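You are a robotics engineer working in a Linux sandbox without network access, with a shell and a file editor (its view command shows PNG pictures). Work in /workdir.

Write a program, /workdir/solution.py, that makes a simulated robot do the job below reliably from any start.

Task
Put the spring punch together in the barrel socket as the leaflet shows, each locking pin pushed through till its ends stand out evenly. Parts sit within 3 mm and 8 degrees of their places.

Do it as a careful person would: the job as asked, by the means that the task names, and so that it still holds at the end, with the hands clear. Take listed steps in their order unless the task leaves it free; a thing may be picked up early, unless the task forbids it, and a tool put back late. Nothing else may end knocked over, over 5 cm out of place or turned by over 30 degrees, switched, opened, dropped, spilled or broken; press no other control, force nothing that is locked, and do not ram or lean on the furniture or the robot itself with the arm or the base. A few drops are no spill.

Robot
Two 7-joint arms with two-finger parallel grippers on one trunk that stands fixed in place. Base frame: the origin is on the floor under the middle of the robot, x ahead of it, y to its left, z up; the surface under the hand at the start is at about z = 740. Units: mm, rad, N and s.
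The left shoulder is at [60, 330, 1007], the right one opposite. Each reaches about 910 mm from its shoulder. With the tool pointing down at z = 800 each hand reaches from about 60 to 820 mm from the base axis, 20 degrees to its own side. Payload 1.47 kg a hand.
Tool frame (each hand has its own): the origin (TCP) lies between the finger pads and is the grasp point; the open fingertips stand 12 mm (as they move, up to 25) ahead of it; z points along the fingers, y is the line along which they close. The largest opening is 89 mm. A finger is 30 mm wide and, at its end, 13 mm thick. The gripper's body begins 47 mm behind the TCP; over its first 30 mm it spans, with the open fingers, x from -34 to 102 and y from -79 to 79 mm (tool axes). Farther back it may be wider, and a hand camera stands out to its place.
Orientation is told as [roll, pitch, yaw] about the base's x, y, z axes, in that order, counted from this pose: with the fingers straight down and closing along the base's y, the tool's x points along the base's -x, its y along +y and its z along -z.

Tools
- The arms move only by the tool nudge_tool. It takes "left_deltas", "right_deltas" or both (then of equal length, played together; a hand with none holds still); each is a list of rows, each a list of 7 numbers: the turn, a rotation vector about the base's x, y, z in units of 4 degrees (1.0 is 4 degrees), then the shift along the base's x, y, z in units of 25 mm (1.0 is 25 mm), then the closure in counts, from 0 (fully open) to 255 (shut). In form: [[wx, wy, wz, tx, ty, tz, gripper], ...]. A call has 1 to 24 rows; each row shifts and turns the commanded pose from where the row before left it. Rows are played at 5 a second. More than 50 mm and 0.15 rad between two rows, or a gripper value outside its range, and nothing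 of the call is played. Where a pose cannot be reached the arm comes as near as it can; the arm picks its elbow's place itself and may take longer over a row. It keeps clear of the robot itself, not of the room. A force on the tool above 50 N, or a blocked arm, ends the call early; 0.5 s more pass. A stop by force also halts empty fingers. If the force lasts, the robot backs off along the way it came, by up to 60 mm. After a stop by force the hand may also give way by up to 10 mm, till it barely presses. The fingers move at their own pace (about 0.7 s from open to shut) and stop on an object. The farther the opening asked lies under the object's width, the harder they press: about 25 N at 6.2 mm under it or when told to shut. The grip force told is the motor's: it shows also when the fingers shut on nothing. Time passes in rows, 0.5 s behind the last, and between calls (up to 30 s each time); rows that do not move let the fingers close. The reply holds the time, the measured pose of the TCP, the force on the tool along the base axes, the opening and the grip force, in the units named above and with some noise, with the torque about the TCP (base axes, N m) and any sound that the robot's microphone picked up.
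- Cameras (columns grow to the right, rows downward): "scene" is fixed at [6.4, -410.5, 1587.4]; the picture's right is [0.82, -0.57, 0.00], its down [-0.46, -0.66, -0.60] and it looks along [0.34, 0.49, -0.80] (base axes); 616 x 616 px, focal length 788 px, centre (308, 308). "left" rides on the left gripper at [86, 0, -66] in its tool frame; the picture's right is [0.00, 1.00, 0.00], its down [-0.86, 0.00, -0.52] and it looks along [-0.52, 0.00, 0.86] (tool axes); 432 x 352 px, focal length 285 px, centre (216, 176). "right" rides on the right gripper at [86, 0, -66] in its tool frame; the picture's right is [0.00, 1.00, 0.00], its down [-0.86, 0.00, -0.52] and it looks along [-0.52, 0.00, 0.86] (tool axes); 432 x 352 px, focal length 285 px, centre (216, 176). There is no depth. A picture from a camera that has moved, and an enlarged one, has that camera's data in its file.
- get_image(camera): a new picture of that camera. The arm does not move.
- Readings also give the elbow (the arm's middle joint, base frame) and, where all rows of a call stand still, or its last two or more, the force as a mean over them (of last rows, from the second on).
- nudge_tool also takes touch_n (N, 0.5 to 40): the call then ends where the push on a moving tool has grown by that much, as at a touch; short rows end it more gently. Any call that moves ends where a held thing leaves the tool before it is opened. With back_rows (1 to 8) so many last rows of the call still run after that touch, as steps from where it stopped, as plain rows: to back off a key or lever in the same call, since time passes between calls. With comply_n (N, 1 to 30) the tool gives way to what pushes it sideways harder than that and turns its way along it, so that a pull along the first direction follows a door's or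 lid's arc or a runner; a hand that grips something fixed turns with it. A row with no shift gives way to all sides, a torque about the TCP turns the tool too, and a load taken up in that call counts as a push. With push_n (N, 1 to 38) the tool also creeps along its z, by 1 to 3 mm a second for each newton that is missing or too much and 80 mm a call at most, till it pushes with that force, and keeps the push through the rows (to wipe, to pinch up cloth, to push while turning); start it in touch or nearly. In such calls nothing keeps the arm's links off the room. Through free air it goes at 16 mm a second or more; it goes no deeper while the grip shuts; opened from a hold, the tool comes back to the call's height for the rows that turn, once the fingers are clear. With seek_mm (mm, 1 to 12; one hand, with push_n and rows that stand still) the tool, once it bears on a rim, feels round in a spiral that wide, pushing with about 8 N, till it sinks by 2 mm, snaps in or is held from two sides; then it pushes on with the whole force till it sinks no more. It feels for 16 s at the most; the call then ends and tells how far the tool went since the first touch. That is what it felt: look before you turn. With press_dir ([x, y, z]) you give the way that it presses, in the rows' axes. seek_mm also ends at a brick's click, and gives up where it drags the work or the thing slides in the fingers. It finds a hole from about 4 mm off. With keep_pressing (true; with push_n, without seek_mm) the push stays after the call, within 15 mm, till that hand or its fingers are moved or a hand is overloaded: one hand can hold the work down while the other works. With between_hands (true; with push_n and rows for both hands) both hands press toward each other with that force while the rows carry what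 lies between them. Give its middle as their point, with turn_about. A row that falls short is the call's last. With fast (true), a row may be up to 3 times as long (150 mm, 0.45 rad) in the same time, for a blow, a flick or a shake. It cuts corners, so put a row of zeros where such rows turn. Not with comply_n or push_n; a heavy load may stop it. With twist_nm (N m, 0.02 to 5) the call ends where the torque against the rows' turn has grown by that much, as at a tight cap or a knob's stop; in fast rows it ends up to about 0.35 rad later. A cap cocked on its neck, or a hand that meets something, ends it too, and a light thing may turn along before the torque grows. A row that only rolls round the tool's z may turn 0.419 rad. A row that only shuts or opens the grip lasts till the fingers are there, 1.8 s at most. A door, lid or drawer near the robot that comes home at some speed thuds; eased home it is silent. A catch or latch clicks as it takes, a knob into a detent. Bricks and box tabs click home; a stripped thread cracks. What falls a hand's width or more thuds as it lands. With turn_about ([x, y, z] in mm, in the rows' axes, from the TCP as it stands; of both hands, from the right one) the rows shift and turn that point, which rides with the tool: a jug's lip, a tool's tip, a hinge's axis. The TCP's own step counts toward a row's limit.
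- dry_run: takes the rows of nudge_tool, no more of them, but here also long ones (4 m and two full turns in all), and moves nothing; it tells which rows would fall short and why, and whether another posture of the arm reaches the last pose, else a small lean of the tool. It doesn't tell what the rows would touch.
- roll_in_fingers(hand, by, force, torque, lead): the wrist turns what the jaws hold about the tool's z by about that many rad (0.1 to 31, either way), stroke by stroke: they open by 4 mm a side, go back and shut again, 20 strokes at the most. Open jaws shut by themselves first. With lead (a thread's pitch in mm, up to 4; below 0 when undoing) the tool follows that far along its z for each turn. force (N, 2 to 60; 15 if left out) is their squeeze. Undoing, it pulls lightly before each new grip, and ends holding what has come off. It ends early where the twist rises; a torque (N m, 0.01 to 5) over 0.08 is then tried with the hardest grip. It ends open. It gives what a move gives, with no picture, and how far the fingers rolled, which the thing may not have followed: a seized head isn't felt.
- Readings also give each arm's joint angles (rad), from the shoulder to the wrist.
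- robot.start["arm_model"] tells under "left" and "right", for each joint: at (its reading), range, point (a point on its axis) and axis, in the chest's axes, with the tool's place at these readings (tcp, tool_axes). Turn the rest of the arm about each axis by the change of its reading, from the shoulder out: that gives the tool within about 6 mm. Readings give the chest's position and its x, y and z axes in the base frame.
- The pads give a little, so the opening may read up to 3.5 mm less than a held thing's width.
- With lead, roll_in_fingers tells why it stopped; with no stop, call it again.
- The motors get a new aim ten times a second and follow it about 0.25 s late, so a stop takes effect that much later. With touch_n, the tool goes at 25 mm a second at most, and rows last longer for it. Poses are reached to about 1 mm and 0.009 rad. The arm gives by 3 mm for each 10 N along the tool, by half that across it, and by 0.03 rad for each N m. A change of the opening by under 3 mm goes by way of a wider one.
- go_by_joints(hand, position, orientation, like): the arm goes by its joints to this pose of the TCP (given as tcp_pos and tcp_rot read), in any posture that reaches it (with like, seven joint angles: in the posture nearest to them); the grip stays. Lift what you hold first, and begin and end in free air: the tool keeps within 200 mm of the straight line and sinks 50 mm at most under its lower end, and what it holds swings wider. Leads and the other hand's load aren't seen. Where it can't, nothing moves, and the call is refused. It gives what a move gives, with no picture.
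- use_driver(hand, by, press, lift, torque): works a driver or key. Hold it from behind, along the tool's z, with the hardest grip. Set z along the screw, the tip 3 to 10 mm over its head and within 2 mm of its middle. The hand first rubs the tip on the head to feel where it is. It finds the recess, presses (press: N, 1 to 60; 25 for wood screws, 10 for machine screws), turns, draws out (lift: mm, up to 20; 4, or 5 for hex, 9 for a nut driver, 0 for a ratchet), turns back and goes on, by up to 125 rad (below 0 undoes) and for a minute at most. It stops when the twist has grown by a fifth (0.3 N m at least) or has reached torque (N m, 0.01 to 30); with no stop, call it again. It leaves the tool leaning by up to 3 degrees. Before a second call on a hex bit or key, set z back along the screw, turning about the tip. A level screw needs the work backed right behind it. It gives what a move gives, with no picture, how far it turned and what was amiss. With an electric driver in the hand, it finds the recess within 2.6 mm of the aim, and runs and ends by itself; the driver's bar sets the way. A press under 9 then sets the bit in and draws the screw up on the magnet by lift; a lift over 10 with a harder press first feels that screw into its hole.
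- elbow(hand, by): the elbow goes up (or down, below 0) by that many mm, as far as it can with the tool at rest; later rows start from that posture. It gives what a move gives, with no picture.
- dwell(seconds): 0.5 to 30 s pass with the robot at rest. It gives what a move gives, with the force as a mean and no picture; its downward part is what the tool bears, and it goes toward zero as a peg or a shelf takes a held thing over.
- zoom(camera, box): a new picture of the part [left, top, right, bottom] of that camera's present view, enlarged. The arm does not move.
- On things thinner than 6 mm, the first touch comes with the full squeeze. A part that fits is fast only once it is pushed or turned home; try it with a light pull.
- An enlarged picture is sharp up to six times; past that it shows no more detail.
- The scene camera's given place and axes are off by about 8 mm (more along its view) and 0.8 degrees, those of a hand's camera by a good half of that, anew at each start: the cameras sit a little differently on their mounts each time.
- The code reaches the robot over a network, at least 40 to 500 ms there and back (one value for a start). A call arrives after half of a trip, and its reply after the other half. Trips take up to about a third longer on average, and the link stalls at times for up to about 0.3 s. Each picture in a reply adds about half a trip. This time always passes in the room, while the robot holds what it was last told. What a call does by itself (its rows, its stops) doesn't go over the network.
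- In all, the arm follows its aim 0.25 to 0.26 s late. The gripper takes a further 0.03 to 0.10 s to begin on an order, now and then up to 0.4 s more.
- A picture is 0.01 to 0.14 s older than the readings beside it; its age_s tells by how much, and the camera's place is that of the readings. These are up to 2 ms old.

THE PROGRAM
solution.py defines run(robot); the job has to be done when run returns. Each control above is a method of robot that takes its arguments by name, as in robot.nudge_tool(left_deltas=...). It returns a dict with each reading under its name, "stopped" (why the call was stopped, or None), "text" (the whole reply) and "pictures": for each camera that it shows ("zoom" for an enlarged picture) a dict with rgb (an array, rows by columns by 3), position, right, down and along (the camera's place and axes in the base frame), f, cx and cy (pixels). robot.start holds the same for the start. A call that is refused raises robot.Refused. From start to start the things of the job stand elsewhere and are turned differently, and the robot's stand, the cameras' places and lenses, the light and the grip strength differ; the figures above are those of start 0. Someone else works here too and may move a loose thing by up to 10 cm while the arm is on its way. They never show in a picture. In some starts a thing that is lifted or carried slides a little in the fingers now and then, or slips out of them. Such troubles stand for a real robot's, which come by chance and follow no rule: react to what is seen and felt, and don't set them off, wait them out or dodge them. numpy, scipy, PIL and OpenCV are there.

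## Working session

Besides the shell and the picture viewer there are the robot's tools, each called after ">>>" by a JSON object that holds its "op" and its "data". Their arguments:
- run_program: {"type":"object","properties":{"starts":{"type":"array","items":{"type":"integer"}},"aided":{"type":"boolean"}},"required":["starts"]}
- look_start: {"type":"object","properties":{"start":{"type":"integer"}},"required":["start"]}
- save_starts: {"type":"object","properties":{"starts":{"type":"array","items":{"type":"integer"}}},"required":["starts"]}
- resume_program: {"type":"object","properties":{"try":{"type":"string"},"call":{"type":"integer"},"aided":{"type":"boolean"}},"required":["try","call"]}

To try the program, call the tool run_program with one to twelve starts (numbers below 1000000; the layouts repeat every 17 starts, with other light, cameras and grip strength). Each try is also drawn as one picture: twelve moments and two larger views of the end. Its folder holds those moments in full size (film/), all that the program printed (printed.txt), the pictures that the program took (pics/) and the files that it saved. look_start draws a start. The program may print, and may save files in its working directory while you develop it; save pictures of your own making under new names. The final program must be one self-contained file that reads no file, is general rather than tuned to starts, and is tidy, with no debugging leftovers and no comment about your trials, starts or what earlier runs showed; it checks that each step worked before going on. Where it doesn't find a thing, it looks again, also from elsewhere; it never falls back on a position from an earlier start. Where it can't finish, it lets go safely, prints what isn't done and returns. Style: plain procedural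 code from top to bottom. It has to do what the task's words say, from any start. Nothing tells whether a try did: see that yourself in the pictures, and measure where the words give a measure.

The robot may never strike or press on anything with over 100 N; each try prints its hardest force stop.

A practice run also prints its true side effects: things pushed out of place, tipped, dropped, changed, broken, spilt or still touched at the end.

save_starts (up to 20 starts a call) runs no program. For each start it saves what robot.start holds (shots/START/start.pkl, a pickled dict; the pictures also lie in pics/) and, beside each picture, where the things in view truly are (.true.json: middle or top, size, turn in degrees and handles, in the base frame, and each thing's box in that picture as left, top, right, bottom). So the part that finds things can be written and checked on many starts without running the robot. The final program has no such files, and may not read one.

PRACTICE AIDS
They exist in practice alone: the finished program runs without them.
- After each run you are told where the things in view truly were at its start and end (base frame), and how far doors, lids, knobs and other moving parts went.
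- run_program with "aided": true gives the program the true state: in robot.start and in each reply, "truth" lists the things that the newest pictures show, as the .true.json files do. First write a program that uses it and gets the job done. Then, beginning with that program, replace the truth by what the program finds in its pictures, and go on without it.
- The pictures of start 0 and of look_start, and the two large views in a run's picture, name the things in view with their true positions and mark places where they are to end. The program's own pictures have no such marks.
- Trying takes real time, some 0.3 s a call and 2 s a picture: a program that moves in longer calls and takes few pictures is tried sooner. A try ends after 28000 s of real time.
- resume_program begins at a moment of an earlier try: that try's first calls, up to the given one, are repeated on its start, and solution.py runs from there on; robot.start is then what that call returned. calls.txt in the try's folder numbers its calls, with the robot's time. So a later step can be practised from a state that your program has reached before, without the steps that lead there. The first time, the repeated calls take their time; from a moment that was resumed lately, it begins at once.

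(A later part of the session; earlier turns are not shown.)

```bash
cd /workdir && cat src/c_cam.py src/d_fit.py
```

```text
# ---------------------------------------------------------------- pictures

def camera_pose(view, mount):
    """Place and axes (rows) of a hand camera whose mount is off by this shift and rotation vector."""
    return view.tcp + view.tool @ (CAMERA_PLACE + mount[:3]), CAMERA_AXES @ (view.tool @ turn(mount[3:])).T


def project(view, points):
    local = (points - view.place) @ view.axes.T
    return local[..., :2] / local[..., 2:] * view.focal + view.centre


def take_view(hand, target, width):
    """A picture from a hand camera, enlarged to show about width mm around the target if that is given."""
    rest()
    view = Record(hand=hand, focal=cell.focal[hand], centre=np.array([216.0, 176.0]), opening=grip_width(hand))
    view.tcp, view.tool = pose_now(hand)
    view.place, view.axes = camera_pose(view, cell.mount[hand])
    share = 16 if width is None else width * view.focal / ((target - view.place) @ view.axes[2]) / 27
    if share > 15:
        picture = cell.robot.get_image(camera=hand)["pictures"][hand]
    else:
        size = np.array([27, 22]) * max(3, int(np.ceil(share)))
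        corner = np.clip(project(view, target) - size / 2, 0, [432, 352] - size).astype(int)
        picture = cell.robot.zoom(camera=hand, box=[*corner.tolist(), *(corner + size).tolist()])["pictures"]["zoom"]
    view.rgb, view.focal = picture["rgb"], picture["f"]
    view.centre = np.array([picture["cx"], picture["cy"]])
    return develop(view)


def viewpoint(target, axes, distance):
    """The TCP at which the camera has the target in the middle of its picture."""
    return target - axes @ (CAMERA_AXES[2] * distance + CAMERA_PLACE)


def inland(places):
    """How far inside the edge of the bench these places lie."""
    return ndimage.map_coordinates(cell.inland, (places[:, :2] - cell.corner).T, order=0)


def floor_behind(target, axes):
    """Whether the camera would show the target against the floor, where grey things are hard to see."""
    ray = axes @ CAMERA_AXES[2]
    return inland(target[None] + ray * (cell.bench - target[2]) / ray[2])[0] < 10


def look(hand, target, width, attitudes, distance):
    """A picture of the target with the tool in the handiest of these attitudes, or None."""
    solids = obstacles()
    blinds = [solid for solid in obstacles(cell.fitted) if width and distance_to(solid, target[None])[0] > 5]
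    options = [(extra / 20 + 1.5 * bool(width and floor_behind(target, axes)),
                viewpoint(target, axes, distance + extra), axes) for extra in (0, 35, 80, 140) for axes in attitudes]
    for _, place, axes in sorted(options, key=lambda option: option[0] + strain(hand, *option[1:])):
        room = min(room_at(hand, place, axes, solids), gap(place + FINGER_SWEEP @ axes.T, solids))
        if room > 12 and gap(np.linspace(place + axes @ CAMERA_PLACE, target, 30)[:-4], blinds) > 0:
            try:
                travel(hand, place, axes)
            except NoWay:
                continue
            set_opening(hand, WIDE_OPEN)
            return take_view(hand, target, width)
    return None


def look_round(target, width, stations, distance):
    """Pictures of the target from these stations, each a list of attitudes, by whichever hand gets there."""
    views = []
    for attitudes in stations:
        for hand in sorted(HANDS, key=lambda hand: 300 * is_parked(hand) + np.linalg.norm(target - shoulder(hand))):
            view = look(hand, target, width, attitudes, distance)
            if view is not None:
                views.append(view)
                break
    if not views:
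        raise Setback("neither camera gets a view")
    return views


# ---------------------------------------------------------------- what the pixels are made of

def ramp(values, low, high):
    return np.clip((values - low) / (high - low), 0, 1)


def develop(view):
    """Give a picture its tones: how much lighter, bluer, greener and more ribbed than the bench each pixel is."""
    red, green, blue = np.moveaxis(np.log(view.rgb.astype(np.float32) + 10), 2, 0)
    light, patch = (red + green + blue) / 3, np.ones((int(view.focal / 140) * 2 + 1,) * 2)
    ribs = cv2.morphologyEx(light, cv2.MORPH_CLOSE, patch) - cv2.morphologyEx(light, cv2.MORPH_OPEN, patch)
    tones = np.dstack([light, blue - red, green - (red + blue) / 2, ribs])
    lit = cv2.blur(tones, (5, 5))[::4, ::4].reshape(-1, 4)
    lit = lit[lit[:, 0] >= np.percentile(lit[:, 0], 30)]
    wood = np.median(lit[lit[:, 1] <= np.percentile(lit[:, 1], 25)], axis=0)
    for _ in range(3):
        wood = np.median(lit[np.abs(lit[:, 1] - wood[1]) < 0.08], axis=0)
    view.tones, view.hidden = tones - wood, np.zeros(red.shape, np.float32)
    for finger in np.split(finger_points(view.opening), 2):
        hide(view, view.tcp + finger @ view.tool.T)
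    return view


def likeness(tones, shade):
    """How much these tones look like steel, brass and so on."""
    light, blue, green = tones[..., 0], tones[..., 1], ramp(tones[..., 2], -0.03, 0.05)
    grey = ramp(blue, 0.03, 0.38)
    return {"grey": lambda: grey, "wood": lambda: 1 - grey, "green": lambda: grey * green, "ungreen": lambda: 1 - green,
            "steel": lambda: grey * (1 - green) * ramp(light, -0.7, 0.05),
            "black": lambda: grey * (1 - green) * ramp(light, 0.2, -0.3),
            "coil": lambda: np.maximum(ramp(blue, -0.08, 0.25), ramp(light, -0.5, -1.1)) * (1 - green),
            "wire": lambda: ramp(tones[..., 3], 0.05, 0.65) + (blue - light) / 4,
            "paper": lambda: grey * (1 + ramp(light, 0.2, 0.6)) / 2 - 0.5,
            "brass": lambda: ramp(blue, -0.15, -0.45), "pine": lambda: ramp(blue, 0.0, -0.12),
            "dim": lambda: -light, "light": lambda: light, "blue": lambda: 2 * blue}[shade]()


def hide(view, points):
    """Leave out of account what lies behind the hull of these points."""
    points = points[(points - view.place) @ view.axes[2] > 15]
    if len(points) > 2:
        cv2.fillConvexPoly(view.hidden, cv2.convexHull(project(view, points).astype(np.int32)), 1.0)


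def sample(picture, pixels, outside=0.0):
    pixels = (pixels - 0.5).astype(np.float32)
    return cv2.remap(picture, pixels[..., 0], pixels[..., 1], cv2.INTER_LINEAR,
                     borderMode=cv2.BORDER_CONSTANT, borderValue=outside)


# ---------------------------------------------------------------- outlines
# An outline is a list of edges: the shade inside, points, and there the ways out of the shape and along it.

def arc_edge(shade, centre, axis, toward, radius, span=np.pi):
    """An arc round the axis that reaches by span to both sides of the way toward."""
    angles = np.linspace(-span, span, int(span * 8) + 1)[:-1, None] + 1 / 8
    across = unit(np.cross(axis, toward))
    out = np.cos(angles) * np.cross(across, axis) + np.sin(angles) * across
    return shade, centre + radius * out, out, np.cross(axis, out)


def line_edge(shade, start, end, out, count=12):
    points = start + (end - start) * ((np.arange(count)[:, None] + 1) / (count + 1))
    return shade, points, np.tile(out, (count, 1)), np.tile(unit(end - start), (count, 1))


def box_outline(shade, foot, axis, size, eye):
    """The silhouette of a level box with this middle of its foot: each side shows its lower or upper edge."""
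    edges = []
    for out, depth, width in ((axis, *size[:2]), (np.cross(Z, axis), size[1], size[0])):
        for way in (out, -out):
            middle, half = foot + way * depth / 2, np.cross(Z, way) * width / 2
            middle = middle + size[2] * Z * ((eye - middle) @ way < 0)
            edges.append(line_edge(shade, middle - half, middle + half, way))
    return edges


def socket_outline(foot, axis, eye):
    return (box_outline("grey", foot, axis, PLATE, eye)
            + box_outline("ungreen", foot + PLATE[2] * Z, axis, BLOCK, eye))


def rest_outline(foot, axis, eye):
    return box_outline("black", foot, axis, REST, eye)


def stand_outline(foot, axis, eye):
    step = box_outline("pine", foot - 28 * axis, axis, STAND_STEP, eye)
    block = box_outline("pine", foot + 60 * axis, axis, STAND_BLOCK, eye)
    return step[1:] + block[:1] + block[2:] + [arc_edge("dim", foot - 58 * axis + STAND[2] * Z, Z, X, 13)]


def leaflet_outline(foot, axis, eye):
    corners = foot - axis * LEAFLET[0] / 2, foot + axis * LEAFLET[0] / 2
    up = LEAFLET[1] * np.cross(Z, axis) + LEAFLET[2] * Z
    return [line_edge("paper", *corners, -up), line_edge("paper", corners[0], corners[0] + up / 2, -axis),
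            line_edge("paper", corners[1], corners[1] + up / 2, axis)]


def rod_outline(shade, start, end, radius, eye, polished):
    """The flanks and the two ends of a rod; a polished one that lies shows grey only where it mirrors the room."""
    axis = unit(end - start)
    facing = unit(np.cross(np.cross(axis, eye - start), axis))
    span = 0.95 if polished else np.pi / 2
    across = np.cross(axis, unit(facing + polished * Z))
    lit = np.cross(across, axis)
    edges = [line_edge(shade, start + radius * way, end + radius * way, side * across)
             for side in (1, -1) for way in [np.cos(span) * lit + side * np.sin(span) * across]]
    for tip, out in ((start, -axis), (end, axis)):
        shown = (eye - tip) @ out > 0
        shade, points, _, along = arc_edge(shade, tip, axis, -lit if shown else lit, radius, min(span, 1.2))
        edges.append((shade, points, np.tile(out, (len(points), 1)), along))
    return edges


def mouth_edge(shade, part, bore, radius, toward, span):
    """An arc of the rim where a part's cross hole, running this way, meets a face of this radius."""
    shade, rim, out, along = arc_edge(shade, top_of(part) - HOLE_DEPTH[part.kind] * part.axis, bore, toward, 3.5, span)
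    sideways = (rim - part.middle) @ np.cross(part.axis, bore)
    return shade, rim + np.sqrt(radius ** 2 - sideways[:, None] ** 2) * bore, out, along


def hole_outlines(part, angle, eye):
    """A cross hole at this bearing: its near mouth and, inside a barrel, where the bench shows through the far wall."""
    radius, ray = SIZE[part.kind][0], top_of(part) - eye
    bore = heading(angle) * np.sign(heading(angle) @ ray)
    near = [mouth_edge("blue", part, -bore, radius, part.axis, np.pi)]
    far = [mouth_edge("wood", part, bore, BARREL_INSIDE, -ray, 0.9), mouth_edge("wood", part, bore, radius, ray, 0.9)]
    return [near, far] if part.kind == "barrel" else [near]


def groove_outline(barrel, eye):
    """The two sides of the fine groove that runs round the barrel near its drilled end."""
    shade, points, _, along = arc_edge("light", top_of(barrel) - GROOVE_DEPTH * barrel.axis, barrel.axis,
                                       eye - barrel.middle, SIZE["barrel"][0], 0.8)
    return [(shade, points, np.tile(side * barrel.axis, (len(points), 1)), along) for side in (1, -1)]


def shade_of(kind, upright):
    """What a part looks like; the bench shows through a spring that lies, so that only its wire tells."""
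    return "wire" if SHADE[kind] == "coil" and not upright else SHADE[kind]


def part_outline(part, eye, upright=None):
    """What shows of a part; the flanks of a polished one that stands mirror the wood, and don't."""
    upright = stands(part) if upright is None else upright
    (radius, length), shade, top = SIZE[part.kind], shade_of(part.kind, upright), top_of(part)
    if part.kind in DRILLED and upright:
        return [arc_edge(shade, top - CHAMFER[part.kind] * part.axis, part.axis, X, radius)]
    if part.kind == "plunger":
        neck = top - (length - POINT_LENGTH) * part.axis
        return (rod_outline(shade, top, neck, radius, eye, True)[:3]
                + rod_outline(shade, neck, neck - (POINT_LENGTH - 8) * part.axis, 3, eye, True)[:2])
    in_stand = part.kind == "return spring" and upright
    sunk = in_stand * max(0, cell.bench + STAND[2] - CHAMFER[part.kind] - (top[2] - length))
    return rod_outline(shade, top - CHAMFER[part.kind] * part.axis,
                       top - (length - sunk - CHAMFER[part.kind]) * part.axis, radius, eye, shade == "steel")


# ---------------------------------------------------------------- fitting outlines to pictures

OFFSETS = np.linspace(-1.5, 1.5, 49)


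def trace(outline, view):
    """The outline in the picture: its pixels, the ways out there, and the pixels that a mm takes."""
    points, out, along = (np.vstack([edge[column] for edge in outline]) for column in (1, 2, 3))
    pixels = project(view, points)
    normals = unit(project(view, points + 0.1 * along) - pixels)[:, ::-1] * [1, -1]
    normals *= np.sign(np.sum((project(view, points + 0.1 * out) - pixels) * normals, axis=1, keepdims=True))
    return pixels, normals, view.focal / np.maximum((points - view.place) @ view.axes[2], 10)


def edge_strengths(outline, view, reach):
    """How much the shade falls at each of the OFFSETS times reach across the outline, and what is in sight."""
    pixels, normals, scale = trace(outline, view)
    places = pixels[:, None] + normals[:, None] * (scale[:, None] * OFFSETS * reach)[..., None]
    cuts = np.cumsum([len(edge[1]) for edge in outline])[:-1]
    tones = np.split(sample(view.tones, places), cuts)
    shades = np.vstack([likeness(piece, edge[0]) for edge, piece in zip(outline, tones)])
    if outline[0][0] in ("coil", "wire"):
        shades = np.minimum(np.maximum.accumulate(shades, 1), np.maximum.accumulate(shades[:, ::-1], 1)[:, ::-1])
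    blur = max(2.0, 12.8 / (scale.mean() * reach))
    falls = -ndimage.gaussian_filter1d(shades, blur, axis=1, order=1, mode="nearest") * blur * 2.5
    clear = ndimage.minimum_filter1d(sample(view.hidden, places, 1.0) < 0.01, 2 * int(blur) + 3, axis=1)
    return np.maximum(falls, 0) * clear, clear, pixels, normals / scale[:, None]


def support(outline_for, views, slack=1.5):
    """How well the two best pictures bear out the weaker half of an outline, from 0 to about 1."""
    scores = []
    for view in views:
        falls, clear = edge_strengths(outline_for(view), view, 3 * slack)[:2]
        strengths = np.sort(np.where(clear[:, 24], falls[:, 19:30].max(axis=1), 0.08))
        scores.append(strengths[:len(strengths) // 2].mean() * (clear[:, 24].mean() > 0.25))
    return np.sqrt(max(scores) * sorted(scores)[-2:][0])


def fit(model, views, guess, spread, reaches):
    """The values, within about their spread of the guess, at which the model's outline lies on the edges.

    model(values, view) gives the outline; reaches tell how far from it, in mm, each round looks."""
    spread = np.asarray(spread, float)
    moves = np.diag(spread)[spread > 0]
    known = np.zeros(len(moves))
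    for reach in reaches:
        values = guess + known @ moves
        edges, slopes = [], []
        for view in views:
            falls, _, pixels, across = edge_strengths(model(values, view), view, reach)
            edges.append(falls)
            slopes.append(np.column_stack([np.sum((project(view, np.vstack([edge[1] for edge in model(
                values + 1e-3 * move, view)])) - pixels) * across, axis=1) * 1e3 / reach for move in moves]))
        edges, slopes = np.vstack(edges), np.vstack(slopes)
        step = np.zeros(len(moves))
        if reach > 2.5:
            trials = np.random.default_rng(0).normal(size=(1500, len(moves)))
            trials *= np.minimum(1, 0.6 / (np.abs(slopes).max(axis=0) + 1e-9)) * np.linspace(0, 1, 1500)[:, None]
            index = np.clip(np.round(trials @ slopes.T * 16 + 24), 0, 48).astype(int)
            votes = edges[np.arange(len(edges)), index].sum(axis=1)
            step = trials[np.argmax(votes * (1 - 0.01 * np.sum((known + trials) ** 2, axis=1)))]
        for window in (0.3, 0.2, 0.2, 0.15):
            near = edges ** 2 * np.exp(-0.5 * ((OFFSETS - (slopes @ step)[:, None]) / window) ** 2)
            strength = near.sum(axis=1) + 1e-9
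            weight = np.sqrt(np.minimum(strength, 2)) * 3
            step = np.linalg.solve(slopes.T @ (slopes * weight[:, None]) + np.eye(len(moves)),
                                   slopes.T @ (weight * (near @ OFFSETS) / strength) - known)
        known = known + step
    return guess + known @ moves


def refit(part, views, shift, twist, reaches):
    """The part, shifted and turned by about so much along and round the base's axes to suit the pictures."""
    def posed(values):
        rotation, pivot = turn(values[3:]), top_of(part) if is_tall(part) else part.middle
        return moved(part, rotation, pivot + values[:3] - rotation @ pivot)
    return posed(fit(lambda values, view: part_outline(posed(values), view.place, stands(part)), views,
                     np.zeros(6), [*shift, *twist], reaches))


def mean_strength(outline, view, slack):
    return edge_strengths(outline, view, 3 * slack)[0][:, 19:30].max(axis=1).mean()


def seen(part, views, slack=1.5):
    """How well the pictures show the part in this pose."""
    return support(lambda view: part_outline(part, view.place), views, slack)


def find_bore(part, views):
    """The direction of an upright part's cross hole, or None where the pictures do not show it."""
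    tops = [refit(part, [view], (1.5, 1.5, 0), (0, 0, 0), (4, 2, 1.2)) for view in views]
    angles = np.radians(np.arange(0, 180, 3))
    facing = np.array([[abs(unit((view.place - part.middle) * [1, 1, 0]) @ heading(angle)) for angle in angles]
                       for view in views])
    strengths = [[max(support(lambda view: outline, [view], 0.8) for outline in hole_outlines(top, angle, view.place))
                  for angle in angles] for top, view in zip(tops, views)]
    weights = np.maximum(facing - 0.55, 0)
    scores = (weights * strengths).sum(axis=0) / (weights.sum(axis=0) + 0.02)
    if scores.max() < max(0.1, 2 * np.roll(scores, -scores.argmax())[7:-6].max()):
        return None
    best = facing[:, scores.argmax()].argmax()

    def model(values, view):
        shifted = moved(tops[best], np.eye(3), [*values[:2], 0])
        return sum(hole_outlines(shifted, values[2], view.place), part_outline(shifted, view.place))
    return heading(fit(model, [views[best]], np.array([0, 0, angles[scores.argmax()]]), (1, 1, 0.1), (2, 1.2))[2])
```

```bash
cd /workdir && cat src/d_stock.py
```

```text
# ---------------------------------------------------------------- taking stock of the bench

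# The plan of the bench has a pixel to the mm; its corner lies so from the middle of the overview.
PLAN_CORNER, PLAN_SIZE = np.array([-200.0, -450.0]), (640, 960)


def plan(views, shade, level, width=None):
    """How much of a shade, in patches up to this width, the pictures show at each mm of a level plane."""
    total = np.zeros((*PLAN_SIZE, 2), np.float32)
    for view in views:
        lens = np.array([[view.focal, 0, view.centre[0] - 0.5], [0, view.focal, view.centre[1] - 0.5], [0, 0, 1]])
        onto = lens @ view.axes @ np.column_stack([Y, X, [*cell.corner, cell.bench + level] - view.place])
        picture, shown = likeness(view.tones, shade), 1 - view.hidden
        if width:
            size = int(1.2 * width * view.focal / (view.place[2] - cell.bench - level)) + 4
            picture = cv2.morphologyEx(picture, cv2.MORPH_TOPHAT, np.ones((size, size)))
        total += cv2.warpPerspective(np.dstack([picture * shown, shown]), onto, PLAN_SIZE[::-1],
                                     flags=cv2.INTER_LINEAR | cv2.WARP_INVERSE_MAP)
    return total[..., 0] / (total[..., 1] + 0.3)


def stencil(length, width, bearing):
    """Weights that compare a rectangle, or a disc where the length is 0, with a band round it."""
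    band = min(3 + width / 4, 12)
    half = int(np.hypot(length, width) / 2 + band) + 1
    x, y = np.mgrid[-half:half + 1, -half:half + 1]
    along, across = x * np.cos(bearing) + y * np.sin(bearing), y * np.cos(bearing) - x * np.sin(bearing)
    beyond = np.maximum(abs(along) - length / 2, abs(across) - width / 2) if length else np.hypot(x, y) - width / 2
    inside, outside = beyond < 0, (beyond > 1) & (beyond < band)
    return (inside / inside.sum() - outside / outside.sum()).astype(np.float32)


def likely_places(views, shade, level, length, width, count):
    """The places at this level, with their bearings, that look most like such a shape."""
    picture = plan(views, shade, level, None if shade == "paper" else width) * (cell.inland > 0)
    best, bearings = np.zeros((2, *PLAN_SIZE), np.float32)
    for bearing in np.linspace(0, np.pi, int(np.clip(4 * length / width, 18, 45)) if length else 1, endpoint=False):
        score = cv2.filter2D(picture, -1, stencil(length, width, bearing), borderType=cv2.BORDER_CONSTANT)
        bearings[score > best] = bearing
        best = np.maximum(best, score)
    peaks = np.argwhere((best == ndimage.maximum_filter(best, int(width) + 8)) & (best > 0.06))
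    peaks = peaks[np.argsort(-best[tuple(peaks.T)])[:count]]
    return [(np.array([*(cell.corner + peak), cell.bench + level]), float(bearings[tuple(peak)])) for peak in peaks]


def find_fixture(views, outline, shade, level, length, width):
    """The middle of a fixture's foot and its long axis, or None."""
    def model(values, view):
        return outline(values[:3], heading(values[3]), view.place)
    fits = [fit(model, views, np.array([*place[:2], cell.bench, bearing + flip]), (length / 20, length / 20, 0, 0.06),
                (length / 12, 8, 4))
            for place, bearing in likely_places(views, shade, level, length, width, 3) for flip in (0, np.pi)]
    scores = [support(lambda view: model(values, view), views, 4) for values in fits]
    if max(scores, default=0) > 0.1:
        values = fits[np.argmax(scores)]
        return values[:3], heading(values[3])
    return None


def block_on(foot, axis, size):
    return box(foot + size[2] / 2 * Z, np.column_stack([axis, np.cross(Z, axis), Z]), size)


def hide_solids(views, solids):
    for solid in solids:
        rim = np.array([heading(angle) for angle in np.arange(8) * np.pi / 4])
        rim = rim if solid.round else np.sign(rim[1::2].round(3))
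        corners = solid.middle + (np.vstack([rim + Z, rim - Z]) * (solid.half + 2)) @ solid.axes.T
        for view in views:
            hide(view, corners)


def find_bench(views):
    """Note for each mm of the plan how far it lies inside the edge of the bench's wooden top."""
    labels = ndimage.label(ndimage.binary_opening(plan(views, "wood", 0) > 0.6, iterations=5))[0]
    top = np.argwhere(labels == np.bincount(labels.ravel())[1:].argmax() + 1)
    top = cv2.fillConvexPoly(np.zeros(PLAN_SIZE, np.uint8), cv2.convexHull(top[:, ::-1].astype(np.int32)), 1)
    cell.inland = ndimage.distance_transform_edt(top)


def note_socket(foot, line):
    cell.socket, cell.line = foot, line
    axis = heading(line)
    bolts = [rod(foot + side * 43 * axis, foot + side * 43 * axis + 14 * Z, 7) for side in (1, -1)]
    cell.fixtures["socket"] = [block_on(foot, axis, PLATE), block_on(foot + PLATE[2] * Z, axis, BLOCK), *bolts]
    cell.fixtures["unseen"] = [block_on(foot + side * 720 * Y, X, (1200, 400, 270)) for side in (1, -1)]


def find_fixtures(views):
    """Note where the leaflet, the pin rest and the plunger's stand are."""
    found = find_fixture(views, leaflet_outline, "paper", 5, LEAFLET[0], 30)
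    if found:
        foot, axis = found
        up = LEAFLET[1] * np.cross(Z, axis) + LEAFLET[2] * Z
        axes = np.column_stack([axis, np.cross(unit(up), axis), unit(up)])
        size = (LEAFLET[0] + 10, 84, np.linalg.norm(up) + 10)
        cell.fixtures["leaflet"] = [box(foot + up / 2 + 40 * axes[:, 1], axes, size)]
        hide_solids(views, cell.fixtures["leaflet"])
    found = find_fixture(views, rest_outline, "black", REST[2], *REST[:2])
    if found:
        cell.fixtures["rest"] = [block_on(*found, REST), block_on(*found, (72, 18, 24))]
        hide_solids(views, cell.fixtures["rest"][1:])
    found = find_fixture(views, stand_outline, "pine", STAND[2], *STAND[:2])
    if found:
        foot, axis = found
        cell.fixtures["stand"] = [block_on(foot, axis, STAND), block_on(foot + 60 * axis, axis, STAND_BLOCK)]


def likely_poses(views, kind, ground):
    """Poses in which a part of this kind may stand or lie on something so high."""
    radius, length = SIZE[kind]
    if kind != "pin":
        foot = ground + IN_STAND.get(kind, 0)
        level = length if kind in (*DRILLED, "collar") else 0.7 * length
        shade = "grey" if kind in DRILLED else SHADE[kind]
        for place, _ in likely_places(views, shade, foot + level, 0, 2 * radius, 8):
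            yield new_part(kind, place + (length / 2 - level) * Z)
    point = POINT_LENGTH * (kind == "plunger")
    for place, bearing in likely_places(views, shade_of(kind, False), ground + radius, length - point, 1.7 * radius, 8):
        for axis in [heading(bearing), -heading(bearing)][:2 if point else 1]:
            yield new_part(kind, place - point / 2 * axis, axis)


def ground_under(place):
    """The height of the bench, or of the fixture that stands there."""
    solids = [solid for name in ("socket", "rest", "stand") for solid in cell.fixtures.get(name, [])]
    return max([cell.bench] + [solid.middle[2] + solid.half[2] for solid in solids
                               if distance_to(solid, np.array([[*place[:2], solid.middle[2]]]))[0] < 0])


def grounded(part, slack):
    """The part set square on its ground or into the stand, unless it is more than so many mm over that."""
    radius, length = SIZE[part.kind]
    axis, rise = (Z, length / 2) if stands(part) else (unit(part.axis * [1, 1, 0]), radius)
    ground = ground_under(part.middle)
    if stands(part) and part.kind in IN_STAND and part.middle[2] - rise < ground - 6:
        ground = cell.bench + IN_STAND[part.kind]
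    if -7 < part.middle[2] - ground - rise < slack and np.linalg.norm(axis - part.axis) < 0.06 + 0.03 * slack:
        return new_part(part.kind, np.array([*part.middle[:2], ground + rise]), axis)
    return part


def is_doubtful(part):
    """Whether a part would float or lie inside the socket or the rest, or a close look has missed it in this pose."""
    points, top = part_points(part), top_of(part)
    return (points[:, 2].min() > max(map(ground_under, (top, part.middle, 2 * part.middle - top))) + 9
            or gap(points, cell.fixtures["socket"] + cell.fixtures.get("rest", [])) < -2.5
            or any(np.linalg.norm(other.middle - part.middle) < 12 and abs(other.axis @ part.axis) > 0.9
                   for other in cell.missed if other.kind == part.kind))


def find_part(views, kind):
    """The part of this kind that the pictures show best, or None; after setbacks, a fainter trace will do."""
    best, most = None, 0.08 if cell.attempt < 2 else 0.05
    for ground in GROUNDS:
        for part in sorted(likely_poses(views, kind, ground), key=lambda part: -seen(part, views, 4))[:4]:
            tilt = 0.0 if is_tall(part) else 0.1 if stands(part) else 0.25
            part = refit(part, views, (3, 3, 3), (tilt, tilt, 0.1), (6, 4, 2.5))
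            score = np.sort([seen(part, [view]) for view in views])[-4:].mean()
            score *= 0.3 if is_doubtful(grounded(part, 6)) else 1
            if score > most:
                best, most = grounded(part, 6), score
        if most > 0.28:
            break
    return best


def take_stock(views):
    """Note the fixtures and the parts that are not yet in the punch. True if all of these were found."""
    for view in views:
        view.place, view.axes = camera_pose(view, cell.mount[view.hand])
        develop(view)
    find_bench(views)
    find_fixtures(views)
    hide_solids(views, cell.fixtures["socket"][1:2] + [solid for part in cell.fitted for solid in part_solids(part)])
    wanted = [kind for kind, _ in STEPS[len(cell.fitted):]]
    cell.loose = []
    for kind in sorted(wanted, key=("barrel", "plunger", "collar", "outer spring", "pin", "return spring").index):
        if kind == "return spring":
            # From above, the socket's bolts look just like it.
            hide_solids(views, cell.fixtures["socket"][2:])
        part = find_part(views, kind)
        if part is not None:
            cell.loose.append(part)
            if kind != "collar":
                hide_solids(views, part_solids(part))
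    return len(cell.loose) == len(wanted)


def overview(middle):
    """Pictures straight down on the bench round this place; each overview is taken from somewhere else."""
    cell.corner = middle[:2] + PLAN_CORNER
    middle = middle + 35 * heading(2.4 * cell.overviews) * (cell.overviews > 0)
    cell.overviews += 1
    views = []
    for hand, rows in (("left", (330, 190, 50)), ("right", (-270, -130, 10))):
        attitudes = [tool_axes(SIDE[hand] * yaw, CAMERA_LEAN) for yaw in (1.57, 0.8, 2.4)]
        for x, y in [(120, y) for y in rows] + [(-70, y) for y in rows[::-1]]:
            views.append(look(hand, middle + [x, y, 0], None, attitudes, 420))
    return [view for view in views if view is not None]


def survey():
    """Take stock anew, with a second overview if a part is missing from the first."""
    views = overview(cell.socket)
    if not take_stock(views):
        take_stock(views + overview(cell.socket))


def calibrate(views, give, reaches):
    """Find from pictures of the socket how the cameras sit on the hands and, within give mm, where it is."""
    def model(values, view):
        view.place, view.axes = camera_pose(view, values[3:].reshape(2, 6)[HANDS.index(view.hand)])
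        return socket_outline(np.array([*values[:2], cell.bench]), heading(values[2]), view.place)
    used = [any(view.hand == hand for view in views) for hand in HANDS]
    spread = np.concatenate([give * np.array([1, 1, 0.01]), *np.outer(used, [4, 4, 4, 0.01, 0.01, 0.01])])
    values = fit(model, views, np.concatenate([cell.socket[:2], [cell.line], *cell.mount.values()]), spread, reaches)
    cell.mount = dict(zip(HANDS, values[3:].reshape(2, 6)))
    note_socket(np.array([*values[:2], cell.bench]), values[2])
    return support(lambda view: model(values, view), views)


def find_socket():
    """Look the bench over till the socket is found; gives an overview that has it in the middle."""
    middle = np.array([330.0, -60.0, cell.bench])
    for shift in (200 * X, 250 * Y - 200 * X, -500 * Y, 200 * X, 500 * Y, None):
        views = overview(middle)
        find_bench(views)
        found = find_fixture(views, socket_outline, "green", PLATE[2], *PLATE[:2])
        if found and np.linalg.norm(found[0] - middle) < 120:
            note_socket(found[0], azimuth(found[1]) % np.pi)
            return views
        if found or shift is not None:
            middle = found[0] if found else middle + shift
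    raise Setback("the socket is not to be seen")


def get_bearings():
    """Find the socket, calibrate the cameras on it, first from afar and then close by, and take stock."""
    cell.mount = {hand: np.zeros(6) for hand in HANDS}
    far = find_socket()
    for hand in HANDS:
        calibrate([view for view in far if view.hand == hand], 0, (12, 8, 5))
    take_stock(far)
    cell.mount = {hand: np.zeros(6) for hand in HANDS}
    near = []
    for hand in HANDS[::-1]:
        views = [look(hand, cell.socket + 15 * Z, 170, [tool_axes(SIDE[hand] * yaw, pitch, roll)], distance)
                 for yaw, pitch, roll, distance in (
                     (0, 0, 0, 200), (0.8, -0.2, 0, 200), (1.57, 0, 0, 260), (1.57, 0.3, 0.8, 200), (1.57, 0.3, 0, 170),
                     (1.57, 0.3, -0.8, 200), (3.14, 0.5, 0, 170), (3.14, 0, 0, 200), (4.71, 0, 0, 200))]
        views = [view for view in views if view is not None]
        if len(views) < 4 or calibrate(views, 4, (12, 8, 5, 3)) < 0.15:
            raise Setback("the %s camera does not show the socket well" % hand)
        near += views
    calibrate(near, 2, (2.5, 1.5))
    if not take_stock(far):
        take_stock(far + overview(cell.socket))


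# ---------------------------------------------------------------- looking closely

def aim_at(part):
    """What to look at to see a part, and how wide the picture has to be."""
    if is_tall(part):
        return top_of(part) - 12 * Z, 80
    return part.middle, max(100, SIZE[part.kind][1] + 45)


def close_views(part):
    """Pictures of a part from three sides, other ones at each attempt."""
    pitch, yaw = -0.2 * is_tall(part), cell.line + wrap(0.4 * cell.attempt, 1.05)
    stations = [[tool_axes(yaw + offset + flip, pitch) for flip in (0, np.pi)] for offset in (-1.05, 0, 1.05)]
    return look_round(*aim_at(part), stations, 165)


def examine(part):
    """Correct a loose part's pose by close pictures, unless that has been done."""
    if part.examined:
        return
    views = close_views(part)
    tilt = 0.0 if is_tall(part) else 0.1
    found = refit(part, views, (3, 3, 3), (tilt, tilt, 0.1), (8, 4, 2, 1.2))
    if part.kind != "pin" and (part.kind in DRILLED or not stands(found) or grounded(found, 3) is found):
        leaning = refit(found, views, (5, 5, 8), (0.27, 0.27, 0.1), (12, 8, 4, 2, 1.2))
        if seen(leaning, views) > seen(found, views) + 0.1 * is_tall(found):
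            found = leaning
    found = refit(grounded(found, 3), views, (1, 1, 0), (0, 0, 0.03), (2, 1.2))
    if seen(found, views) < 0.12:
        cell.missed.append(part)
        raise Setback("the %s is not where it seemed to be" % part.kind)
    if is_tall(found) and found.axis[2] > 0.995:
        found.bore = find_bore(found, views)
        if found.bore is None and part.kind == "barrel":
            raise Setback("the barrel's cross hole is not to be seen")
    elif part.kind == "barrel" and not stands(found):
        found = max((found, new_part("barrel", found.middle, -found.axis)),
                    key=lambda way: sum(mean_strength(groove_outline(way, view.place), view, 2) for view in views))
    part.middle, part.axis, part.bore, part.examined = found.middle, found.axis, found.bore, True


def last_look(hand, part):
    """Correct a loose part's place by a picture from over the grip, unless a tall part hides it from there."""
    view = take_view(hand, *aim_at(part))
    blinds = [solid for other in cell.loose + cell.fitted if other is not part and is_tall(other)
              for solid in part_solids(other)]
    if gap(np.linspace(view.place, part.middle, 30), blinds) < 4:
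        return
    found = refit(part, [view], (2, 2, 0), (0, 0, 0.05 * (not stands(part))), (6, 4, 2, 1.2))
    if mean_strength(part_outline(found, view.place), view, 1) < 0.15:
        raise Setback("the %s is no longer where it was" % part.kind)
    part.middle, part.axis = found.middle, found.axis
```

```bash
cd /workdir && cat src/e_act.py
```

```text
# ---------------------------------------------------------------- taking hold

# How far from its top a part is gripped where it stands, and where it lies; how much of a pin is gripped.
GRIP_DEPTH = {"barrel": 36, "return spring": 14, "plunger": 36, "outer spring": 30, "collar": 7}
LYING_GRIP = {"barrel": 36, "return spring": 7, "plunger": 48, "outer spring": 13, "collar": 4}
PIN_BITE = 8.0
LOOK_OPENING = 40
YAWS = np.arange(24) * np.pi / 12


def in_tool(part, place, axes):
    return moved(part, axes.T, -place @ axes)


def in_room(hand):
    """Where the part in this hand is now."""
    place, axes = pose_now(hand)
    return moved(cell.held[hand], axes, place)


def height_of(part):
    return part_points(part)[:, 2].max()


def ways_up(part):
    """The part as it is and, where both its ends are alike, turned end for end."""
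    return [part] if part.kind in DRILLED else [part, new_part(part.kind, part.middle, -part.axis)]


def corner_grip(point, height, yaw, pitch):
    """A pitched grip that holds a point so high over the ground with the lowest corner of the pads."""
    axes = tool_axes(yaw, pitch)
    corner = point - (height - 0.6) * Z + height * (1 / np.tan(pitch) - np.tan(pitch)) / 2 * heading(yaw)
    return corner - axes @ [-16, 0, 25], axes


def standing_grips(part, to_fit):
    """Grips on the top of a part that stands; only to move it, the tips or the edges of the pads will do."""
    full, top, lean = GRIP_DEPTH[part.kind], top_of(part), turn(swing(Z, part.axis))
    holds = [(full, 0, 0.0)] + [(min(full, 14), 0, 2.0), (min(full, 16), 10, 4.0)] * (not to_fit)
    for (depth, edge, cost), pitch, yaw in product(holds, (0.0, 0.3, 0.55, 0.85), YAWS):
        axes = tool_axes(yaw, pitch)
        place = top - depth * Z - axes @ [edge, 0, 25]
        if part.kind == "collar" and pitch:
            place = corner_grip(top - 4 * Z, 4, yaw, pitch)[0]
        place, axes = top + lean @ (place - top), lean @ axes
        askew = 0 if part.bore is None else part.bore @ axes[:, 1]
        yield place, axes, cost + 4 * pitch + 15 * abs(axes[2, 1]) + 12 * askew ** 2


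def lying_grips(part, to_fit):
    """Grips on the end of a part that lies; only to move it, it may be taken anywhere, also from aslant."""
    (radius, length), bearing = SIZE[part.kind], azimuth(part.axis)
    if part.kind == "pin":
        axes = turn(swing(heading(bearing), part.axis)) @ tool_axes(bearing + np.pi)
        yield part.middle - axes @ [16 + length / 2 - PIN_BITE, 0, 25.4 - radius], axes, 0.0
    else:
        point = top_of(part) - LYING_GRIP[part.kind] * part.axis
        for pitch in (0.8, 0.95, 0.6):
            yield *corner_grip(point, radius - 0.7, bearing, pitch), 5 * abs(pitch - 0.8)
    if to_fit:
        return
    body = part_solids(part)[0]
    for share, yaw in product((0, 0.5, -0.5, 1, -1), (bearing, bearing + np.pi)):
        point = body.middle + share * (body.half[2] + 5) * part.axis
        for depth, cost in ((radius - 0.6, 0.5), (min(radius - 0.6, 4), 3.0)):
            yield point + (25 - depth) * Z, tool_axes(yaw), cost + 3 * share ** 2
        for roll in np.array([1, -1]) * np.arcsin((radius - 3) / (radius + 13.5)):
            axes = tool_axes(yaw, 0, roll)
            yield point - 22.5 * axes[:, 2], axes, 4 + 3 * share ** 2
        point = body.middle + share * (body.half[2] + radius - 11) * part.axis
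        for pitch in (0.45, 0.8, 1.0):
            yield *corner_grip(point, radius, yaw, pitch), 1 + 2 * pitch + 3 * share ** 2


def grips(part, to_fit):
    """Ways to take a part that have not failed before: the part as it is meant, TCP, tool axes and a cost."""
    for way in ways_up(part):
        if way.axis[2] > -0.7:
            upright = way.axis[2] > 0.7 and part.kind != "pin"
            for place, axes, cost in (standing_grips if upright else lying_grips)(way, to_fit):
                if not any(np.linalg.norm(place + 25 * axes[:, 2] - tip) < 7 and abs(axes[:, 1] @ line) > 0.93
                           for tip, line in cell.failed_grips):
                    yield way, place, axes, cost


def opening_for(part):
    return 2 * SIZE[part.kind][0] + (9 if part.kind == "pin" else 14)


def grip_room(hand, part, place, axes, openings=None):
    """The least clearance of a grip, open and shut, where the fingers may come close to what the part rests on."""
    openings = openings or (opening_for(part), 2 * SIZE[part.kind][0])
    fingers = place + np.vstack([finger_points(opening) for opening in openings]) @ axes.T
    fingers = fingers[fingers[:, 2] > part_points(part)[:, 2].min() + 3]
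    return min(room_at(hand, place, axes, obstacles()) - 3, gap(fingers + 3 * Z, obstacles([part])))


def effort(hand, place, axes):
    """The strain of a pose; after repeated setbacks, each attempt favours another hand and yaw."""
    change = np.cos(yaw_and_tilt(axes)[0] + 2.4 * cell.attempt) + SIDE[hand] * (-1) ** cell.attempt
    return strain(hand, place, axes) + 0.5 * change * (cell.attempt > 1)


def choose_grip(parts, hands, goals):
    """The best part, hand and grip with which one of the goals, if any are given, can be reached; or None."""
    options = [(cost + effort(hand, place, axes), part, way, hand, place, axes)
               for part in parts for way, place, axes, cost in grips(part, goals is not None) for hand in hands]
    best, least = None, np.inf
    for cost, part, way, hand, place, axes in sorted(options, key=lambda option: option[0]):
        if cost >= least:
            break
        room = grip_room(hand, part, place, axes)
        cost += max(0, 9 - room) ** 2 / 6
        if room < 0.5 or cost >= least or room_at(hand, place + 70 * Z, axes, obstacles()) < 3:
            continue
        if goals is None or choose_goal(hand, goals(in_tool(way, place, axes)), [part]) is not None:
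            best, least = Record(part=part, way=way, hand=hand, place=place, axes=axes), cost
    return best


def choose_goal(hand, goals, without=(), routed=False):
    """The least awkward goal (TCP, tool axes, way in, cost) that is in reach and clear, or None."""
    solids, others = obstacles(without), obstacles([*without, *cell.fitted])
    best, least = None, np.inf
    for cost, place, axes, way in sorted(((cost + effort(hand, place, axes), place, axes, way)
                                          for place, axes, way, cost in goals), key=lambda option: option[0]):
        if cost >= least:
            break
        room = min(room_at(hand, place, axes, solids), room_at(hand, place - way, axes, solids),
                   gap(place + finger_points(36) @ axes.T + 2 * Z, others))
        cost += max(0, 12 - room) ** 2 / 12
        if room > 3 and cost < least and not (routed and find_route(hand, place - way, axes, 8) is None):
            best, least = (place, axes, way), cost
    return best


def go_before(hand, goals):
    """Take the hand to where the way into the best of these goals begins; gives that goal."""
    goal = choose_goal(hand, goals, routed=cell.held[hand] is not None)
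    if goal is None:
        raise NoWay("the %s hand cannot get to its goal" % hand)
    place, axes, way = goal
    travel(hand, place - way, axes)
    settle(hand, place - way, axes, tolerance=1.5)
    cell.retreat[hand] = place - way
    return place, axes


def lies_on_another(part):
    return any(gap(part_points(other), part_solids(part)) < -1 for other in cell.loose
               if other.middle[2] < part.middle[2])


def take(kind, goals):
    """Pick up a part of this kind so that it can be brought to one of its goals; gives the hand.

    A barrel that lies or leans is first stood up, for its cross hole to be seen."""
    for _ in range(5):
        parts = [part for part in cell.loose if part.kind == kind]
        if not parts:
            raise Setback("the %s is not to be seen" % kind)
        for part in parts:
            examine(part)
        upset = kind == "barrel" and parts[0].bore is None
        wanted = (lambda held: rest_poses(held, Z)) if upset else goals
        grip = choose_grip([part for part in parts if not lies_on_another(part)], HANDS, wanted)
        if grip is None:
            move_aside(parts, wanted)
            continue
        pick_up(grip, wanted)
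        if not upset:
            return grip.hand
        put_down(grip.hand, Z, goals)
    raise Setback("no way to take the " + kind)


def move_aside(parts, goals):
    """Move one of these parts to where a grip that suits the goals is possible, or else what hems it in."""
    grip = choose_grip(parts, HANDS, None)
    if grip is None:
        grip, goals = choose_grip(hindrances(parts), HANDS, None), None
    if grip is None:
        shove(parts[0])
        return
    examine(grip.part)
    pick_up(grip, None)
    put_down(grip.hand, in_room(grip.hand).axis, goals)


def free_run(part, direction):
    """How far a part can be pushed this way over the bench, and whether it can be gripped at the end of that."""
    start, run, freed = part.middle, 0, False
    while run < 240 and not freed:
        part.middle = start + (run + 15) * direction
        if gap(part_points(part) + 3 * Z, obstacles([part])) < -3 or inland(part.middle[None])[0] < 50:
            break
        run, freed = run + 15, run % 30 == 15 and choose_grip([part], HANDS, None) is not None
    part.middle = start
    return run, freed


def shoves(part):
    """Ways to push a lying part lengthwise with the shut fingertips: hand, first TCP, tool axes, way and cost."""
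    radius, length = SIZE[part.kind]
    for axis in np.outer(() if stands(part) else (1, -1), part.axis):
        direction, end = heading(azimuth(axis)), part.middle - length / 2 * axis - max(radius - 3.5, 1.5) * Z
        run, freed = free_run(part, direction)
        for skew, pitch, roll in product(YAWS[::2], (0, 0.15, -0.15, 0.45, -0.45, 0.8), (0, 0.45, -0.45)):
            axes = tool_axes(azimuth(axis) + skew, pitch, roll)
            fist = finger_points(0) @ axes.T
            tip = fist[fist[:, 2] < fist[:, 2].min() + 1].mean(axis=0)
            place = end - tip - (8 + ((fist - tip) @ direction)[fist[:, 2] < tip[2] + 2 * radius].max()) * direction
            cost = (run / 20 if freed else 20 - run / 30) + 3 * abs(np.cos(skew)) + 4 * np.hypot(pitch, roll)
            for hand in HANDS if run > 15 else ():
                yield hand, place, axes, (min(run, 90) + 10) * direction, cost + effort(hand, place, axes)


def shove(part):
    """Push a part that lies too tight for the fingers out of its corner."""
    for hand, place, axes, way, _ in sorted(shoves(part), key=lambda option: option[-1]):
        if all(grip_room(hand, part, place + share * way, axes, [0]) > 0.5 for share in np.linspace(0, 1, 7)):
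            break
    else:
        raise Setback("no way to take the " + part.kind)
    make_fist(hand)
    travel(hand, place + 70 * Z, axes, afresh=True)
    settle(hand, place + 70 * Z, axes, tolerance=1.2)
    cell.retreat[hand] = place + 70 * Z
    if creep(hand, place, axes, -70 * Z, 18, 4):
        place = pose_now(hand)[0] + Z
    creep(hand, place + way, axes, way, 20, 3, force=8)
    part.middle, part.examined = part.middle + pose_now(hand)[0] - place - 9 * unit(way), False
    slide(hand, cell.aim[hand][0] - 5 * unit(way), pace=5)
    slide(hand, cell.aim[hand][0] + 70 * Z, pace=10)


def hindrances(parts):
    """The loose parts without which one of these could be taken."""
    everything, found = cell.loose, []
    for other in everything:
        if other.kind not in ("plunger", "return spring", parts[0].kind):
            cell.loose = [part for part in everything if part is not other]
            found += [other] * (choose_grip(parts, HANDS, None) is not None)
    cell.loose = everything
    return found


def hemmed_in(part):
    """Whether the punch, once it stands in the socket, will keep the hands from this part."""
    cell.fitted = [new_part(kind, on_axis(level)) for kind, level in STEPS if kind != "pin"]
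    grip = choose_grip([part], HANDS, goals_for(part.kind, SEATED[part.kind]))
    cramped = grip is None or grip_room(grip.hand, part, grip.place, grip.axes) < 3
    cell.fitted = []
    return cramped


def make_room():
    """Move away the small parts that lie too close to the socket."""
    if cell.attempt:
        survey()
    for _ in range(5):
        parts = [part for part in cell.loose if part.kind in ("pin", "collar", "outer spring")
                 and np.linalg.norm(part.middle - cell.socket) < 110 and hemmed_in(part)]
        if not parts:
            return
        examine(parts[0])
        move_aside(parts[:1], goals_for(parts[0].kind, SEATED[parts[0].kind]))


def free_spots():
    """Places on the bench with room all round, the handiest first."""
    spots = cell.socket + [(x, y, 0) for x in np.arange(-100, 201, 30) for y in np.arange(-300, 301, 30)]
    spots = spots[inland(spots) >= 60]
    room = np.min([distance_to(solid, spots + level * Z) for solid in obstacles() for level in (5, 60, 140)], axis=0)
    room = np.minimum(room, np.linalg.norm(spots - cell.socket, axis=1) - 60)
    cost = np.linalg.norm(spots - [max(cell.socket[0], 420), 0, cell.bench], axis=1) - 6 * np.minimum(room, 80)
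    return spots[np.argsort(cost)][:15]


def rest_poses(held, axis, spots=None):
    """Goals that set the held part down, upright or lying as this direction of its axis says."""
    upright = abs(axis[2]) > 0.7
    level = turn(swing(DOWN @ held.axis, Z if upright else heading(azimuth(DOWN @ held.axis)))) @ DOWN
    height = SIZE[held.kind][1] / 2 if upright else SIZE[held.kind][0]
    return [(spot + height * Z - turn(yaw * Z) @ level @ held.middle, turn(yaw * Z) @ level, -30 * Z, 0.0)
            for spot in (free_spots()[:4] if spots is None else spots) for yaw in YAWS[::3]]


def put_down(hand, axis, goals):
    """Set the held part down on a free spot, from which it can be taken to one of the goals, if any are given."""
    held = cell.held[hand]
    for spot in free_spots():
        for option in sorted(rest_poses(held, axis, [spot]), key=lambda option: strain(hand, *option[:2])):
            part = moved(held, option[1], option[0])
            if choose_goal(hand, [option], routed=True) is None:
                continue
            if goals is None or choose_grip([part], HANDS, goals) is not None:
                set_down(hand, *go_before(hand, [option]))
                return
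    raise Setback("no free spot for the " + held.kind)


def set_down(hand, place, axes):
    """Lower the hand to about this pose till the part is borne, and let go of it."""
    if not creep(hand, place + 8 * Z, axes, (place[2] + 8 - pose_now(hand)[0][2]) * Z, 25, 4):
        creep(hand, place - 6 * Z, axes, -14 * Z, 14, 1.5)
    part = in_room(hand)
    cell.loose.append(grounded(part, 6))
    let_go(hand, max(height_of(part) + 50 - pose_now(hand)[0][2], 25) * Z)


def put_back(hand):
    """Set the held part down where it was taken or, if there is no way there, under the hand."""
    place, axes = cell.origin[hand]
    try:
        travel(hand, place + 65 * Z, axes, margin=4)
    except NoWay:
        place, axes = pose_now(hand)
        place = place - (part_points(in_room(hand))[:, 2].min() - cell.bench) * Z
    set_down(hand, place, axes)


def hovering(grip):
    """The TCP over a grip at which the fingers, opened for a look, clear the part and what stands near it."""
    fingers = finger_points(LOOK_OPENING) @ grip.axes.T
    for level in height_of(grip.part) + np.arange(40, 170, 10):
        if gap(at_level(grip.place, level) + fingers, obstacles([grip.part])) > 4:
            break
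    return at_level(grip.place, level)


def approach(grip, goals):
    """Go over a grip and look at the part once more from there; gives the grip as it then is."""
    hand = grip.hand
    set_opening(hand, LOOK_OPENING)
    travel(hand, hovering(grip) + 25 * Z, grip.axes, afresh=True)
    for _ in range(3):
        settle(hand, hovering(grip), grip.axes, tolerance=3)
        last_look(hand, grip.part)
        last, grip = grip, choose_grip([grip.part], [hand], goals)
        if grip is None:
            raise Setback("no way to take the " + last.part.kind)
        if np.linalg.norm(turn_vector(grip.axes @ last.axes.T)) < 0.2 and np.linalg.norm(grip.place - last.place) < 12:
            break
        travel(hand, hovering(grip), grip.axes, margin=5)
    return grip


def pick_up(grip, goals):
    """Take hold of a part and lift it clear."""
    grip = approach(grip, goals)
    hand, part, kind = grip.hand, grip.part, grip.part.kind
    cell.retreat[hand] = over = at_level(grip.place, cell.aim[hand][0][2])
    set_opening(hand, opening_for(part))
    settle(hand, over, grip.axes, tolerance=1.2)
    cell.failed_grips.append((grip.place + 25 * grip.axes[:, 2], grip.axes[:, 1]))
    flat = kind == "collar" or not stands(part)
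    touched = (creep(hand, grip.place + 4 * Z, grip.axes, grip.place + 4 * Z - over, 18, 6)
               or creep(hand, grip.place - flat * 1.5 * Z, grip.axes, -4 * Z, 6, 1.5))
    if (touched or flat) and pose_now(hand)[0][2] > grip.place[2] + 2.5:
        raise Setback("the fingers came down on something at the " + kind)
    set_opening(hand, 0)
    if not has_grip(hand, kind):
        raise Setback("the fingers missed the " + kind)
    cell.failed_grips.pop()
    cell.origin[hand] = pose_now(hand)
    held = cell.held[hand] = in_tool(grip.way, *cell.origin[hand])
    held.middle[1] = held.axis[1] = 0
    held.sag = seeming_sag(hand) if is_tall(part) else None
    cell.loose = [other for other in cell.loose if other is not part]
    lift = max(cell.bench + 62 - part_points(part)[:, 2].min(), 20) if stands(part) and kind in IN_STAND else 20
    slide(hand, cell.aim[hand][0] + lift * Z, pace=8)
    cell.retreat[hand] = None
    check_hold(hand)


def seeming_sag(hand):
    """How much lower than it should be the camera shows the top of the upright part in the hand.

    Higher edges count for more, since the hole and the groove under the top look much like it."""
    part = in_room(hand)
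    view = take_view(hand, *aim_at(part))
    return max(np.arange(-6, 34.0), key=lambda sag: (1 - sag / 70) * mean_strength(
        part_outline(moved(part, np.eye(3), -sag * Z), view.place), view, 0.6))


def check_hold(hand):
    """Allow for it if an upright barrel or plunger has slid down between the fingers."""
    held = cell.held[hand]
    if held.sag is not None:
        slid = seeming_sag(hand) - held.sag
        if slid > 2:
            held.middle = held.middle - slid * held.axis


def let_go(hand, away):
    """Open the fingers a little and draw the hand back."""
    held, cell.held[hand] = cell.held[hand], None
    set_opening(hand, opening_for(held) - 2)
    slide(hand, cell.aim[hand][0] + away, pace=10)
```

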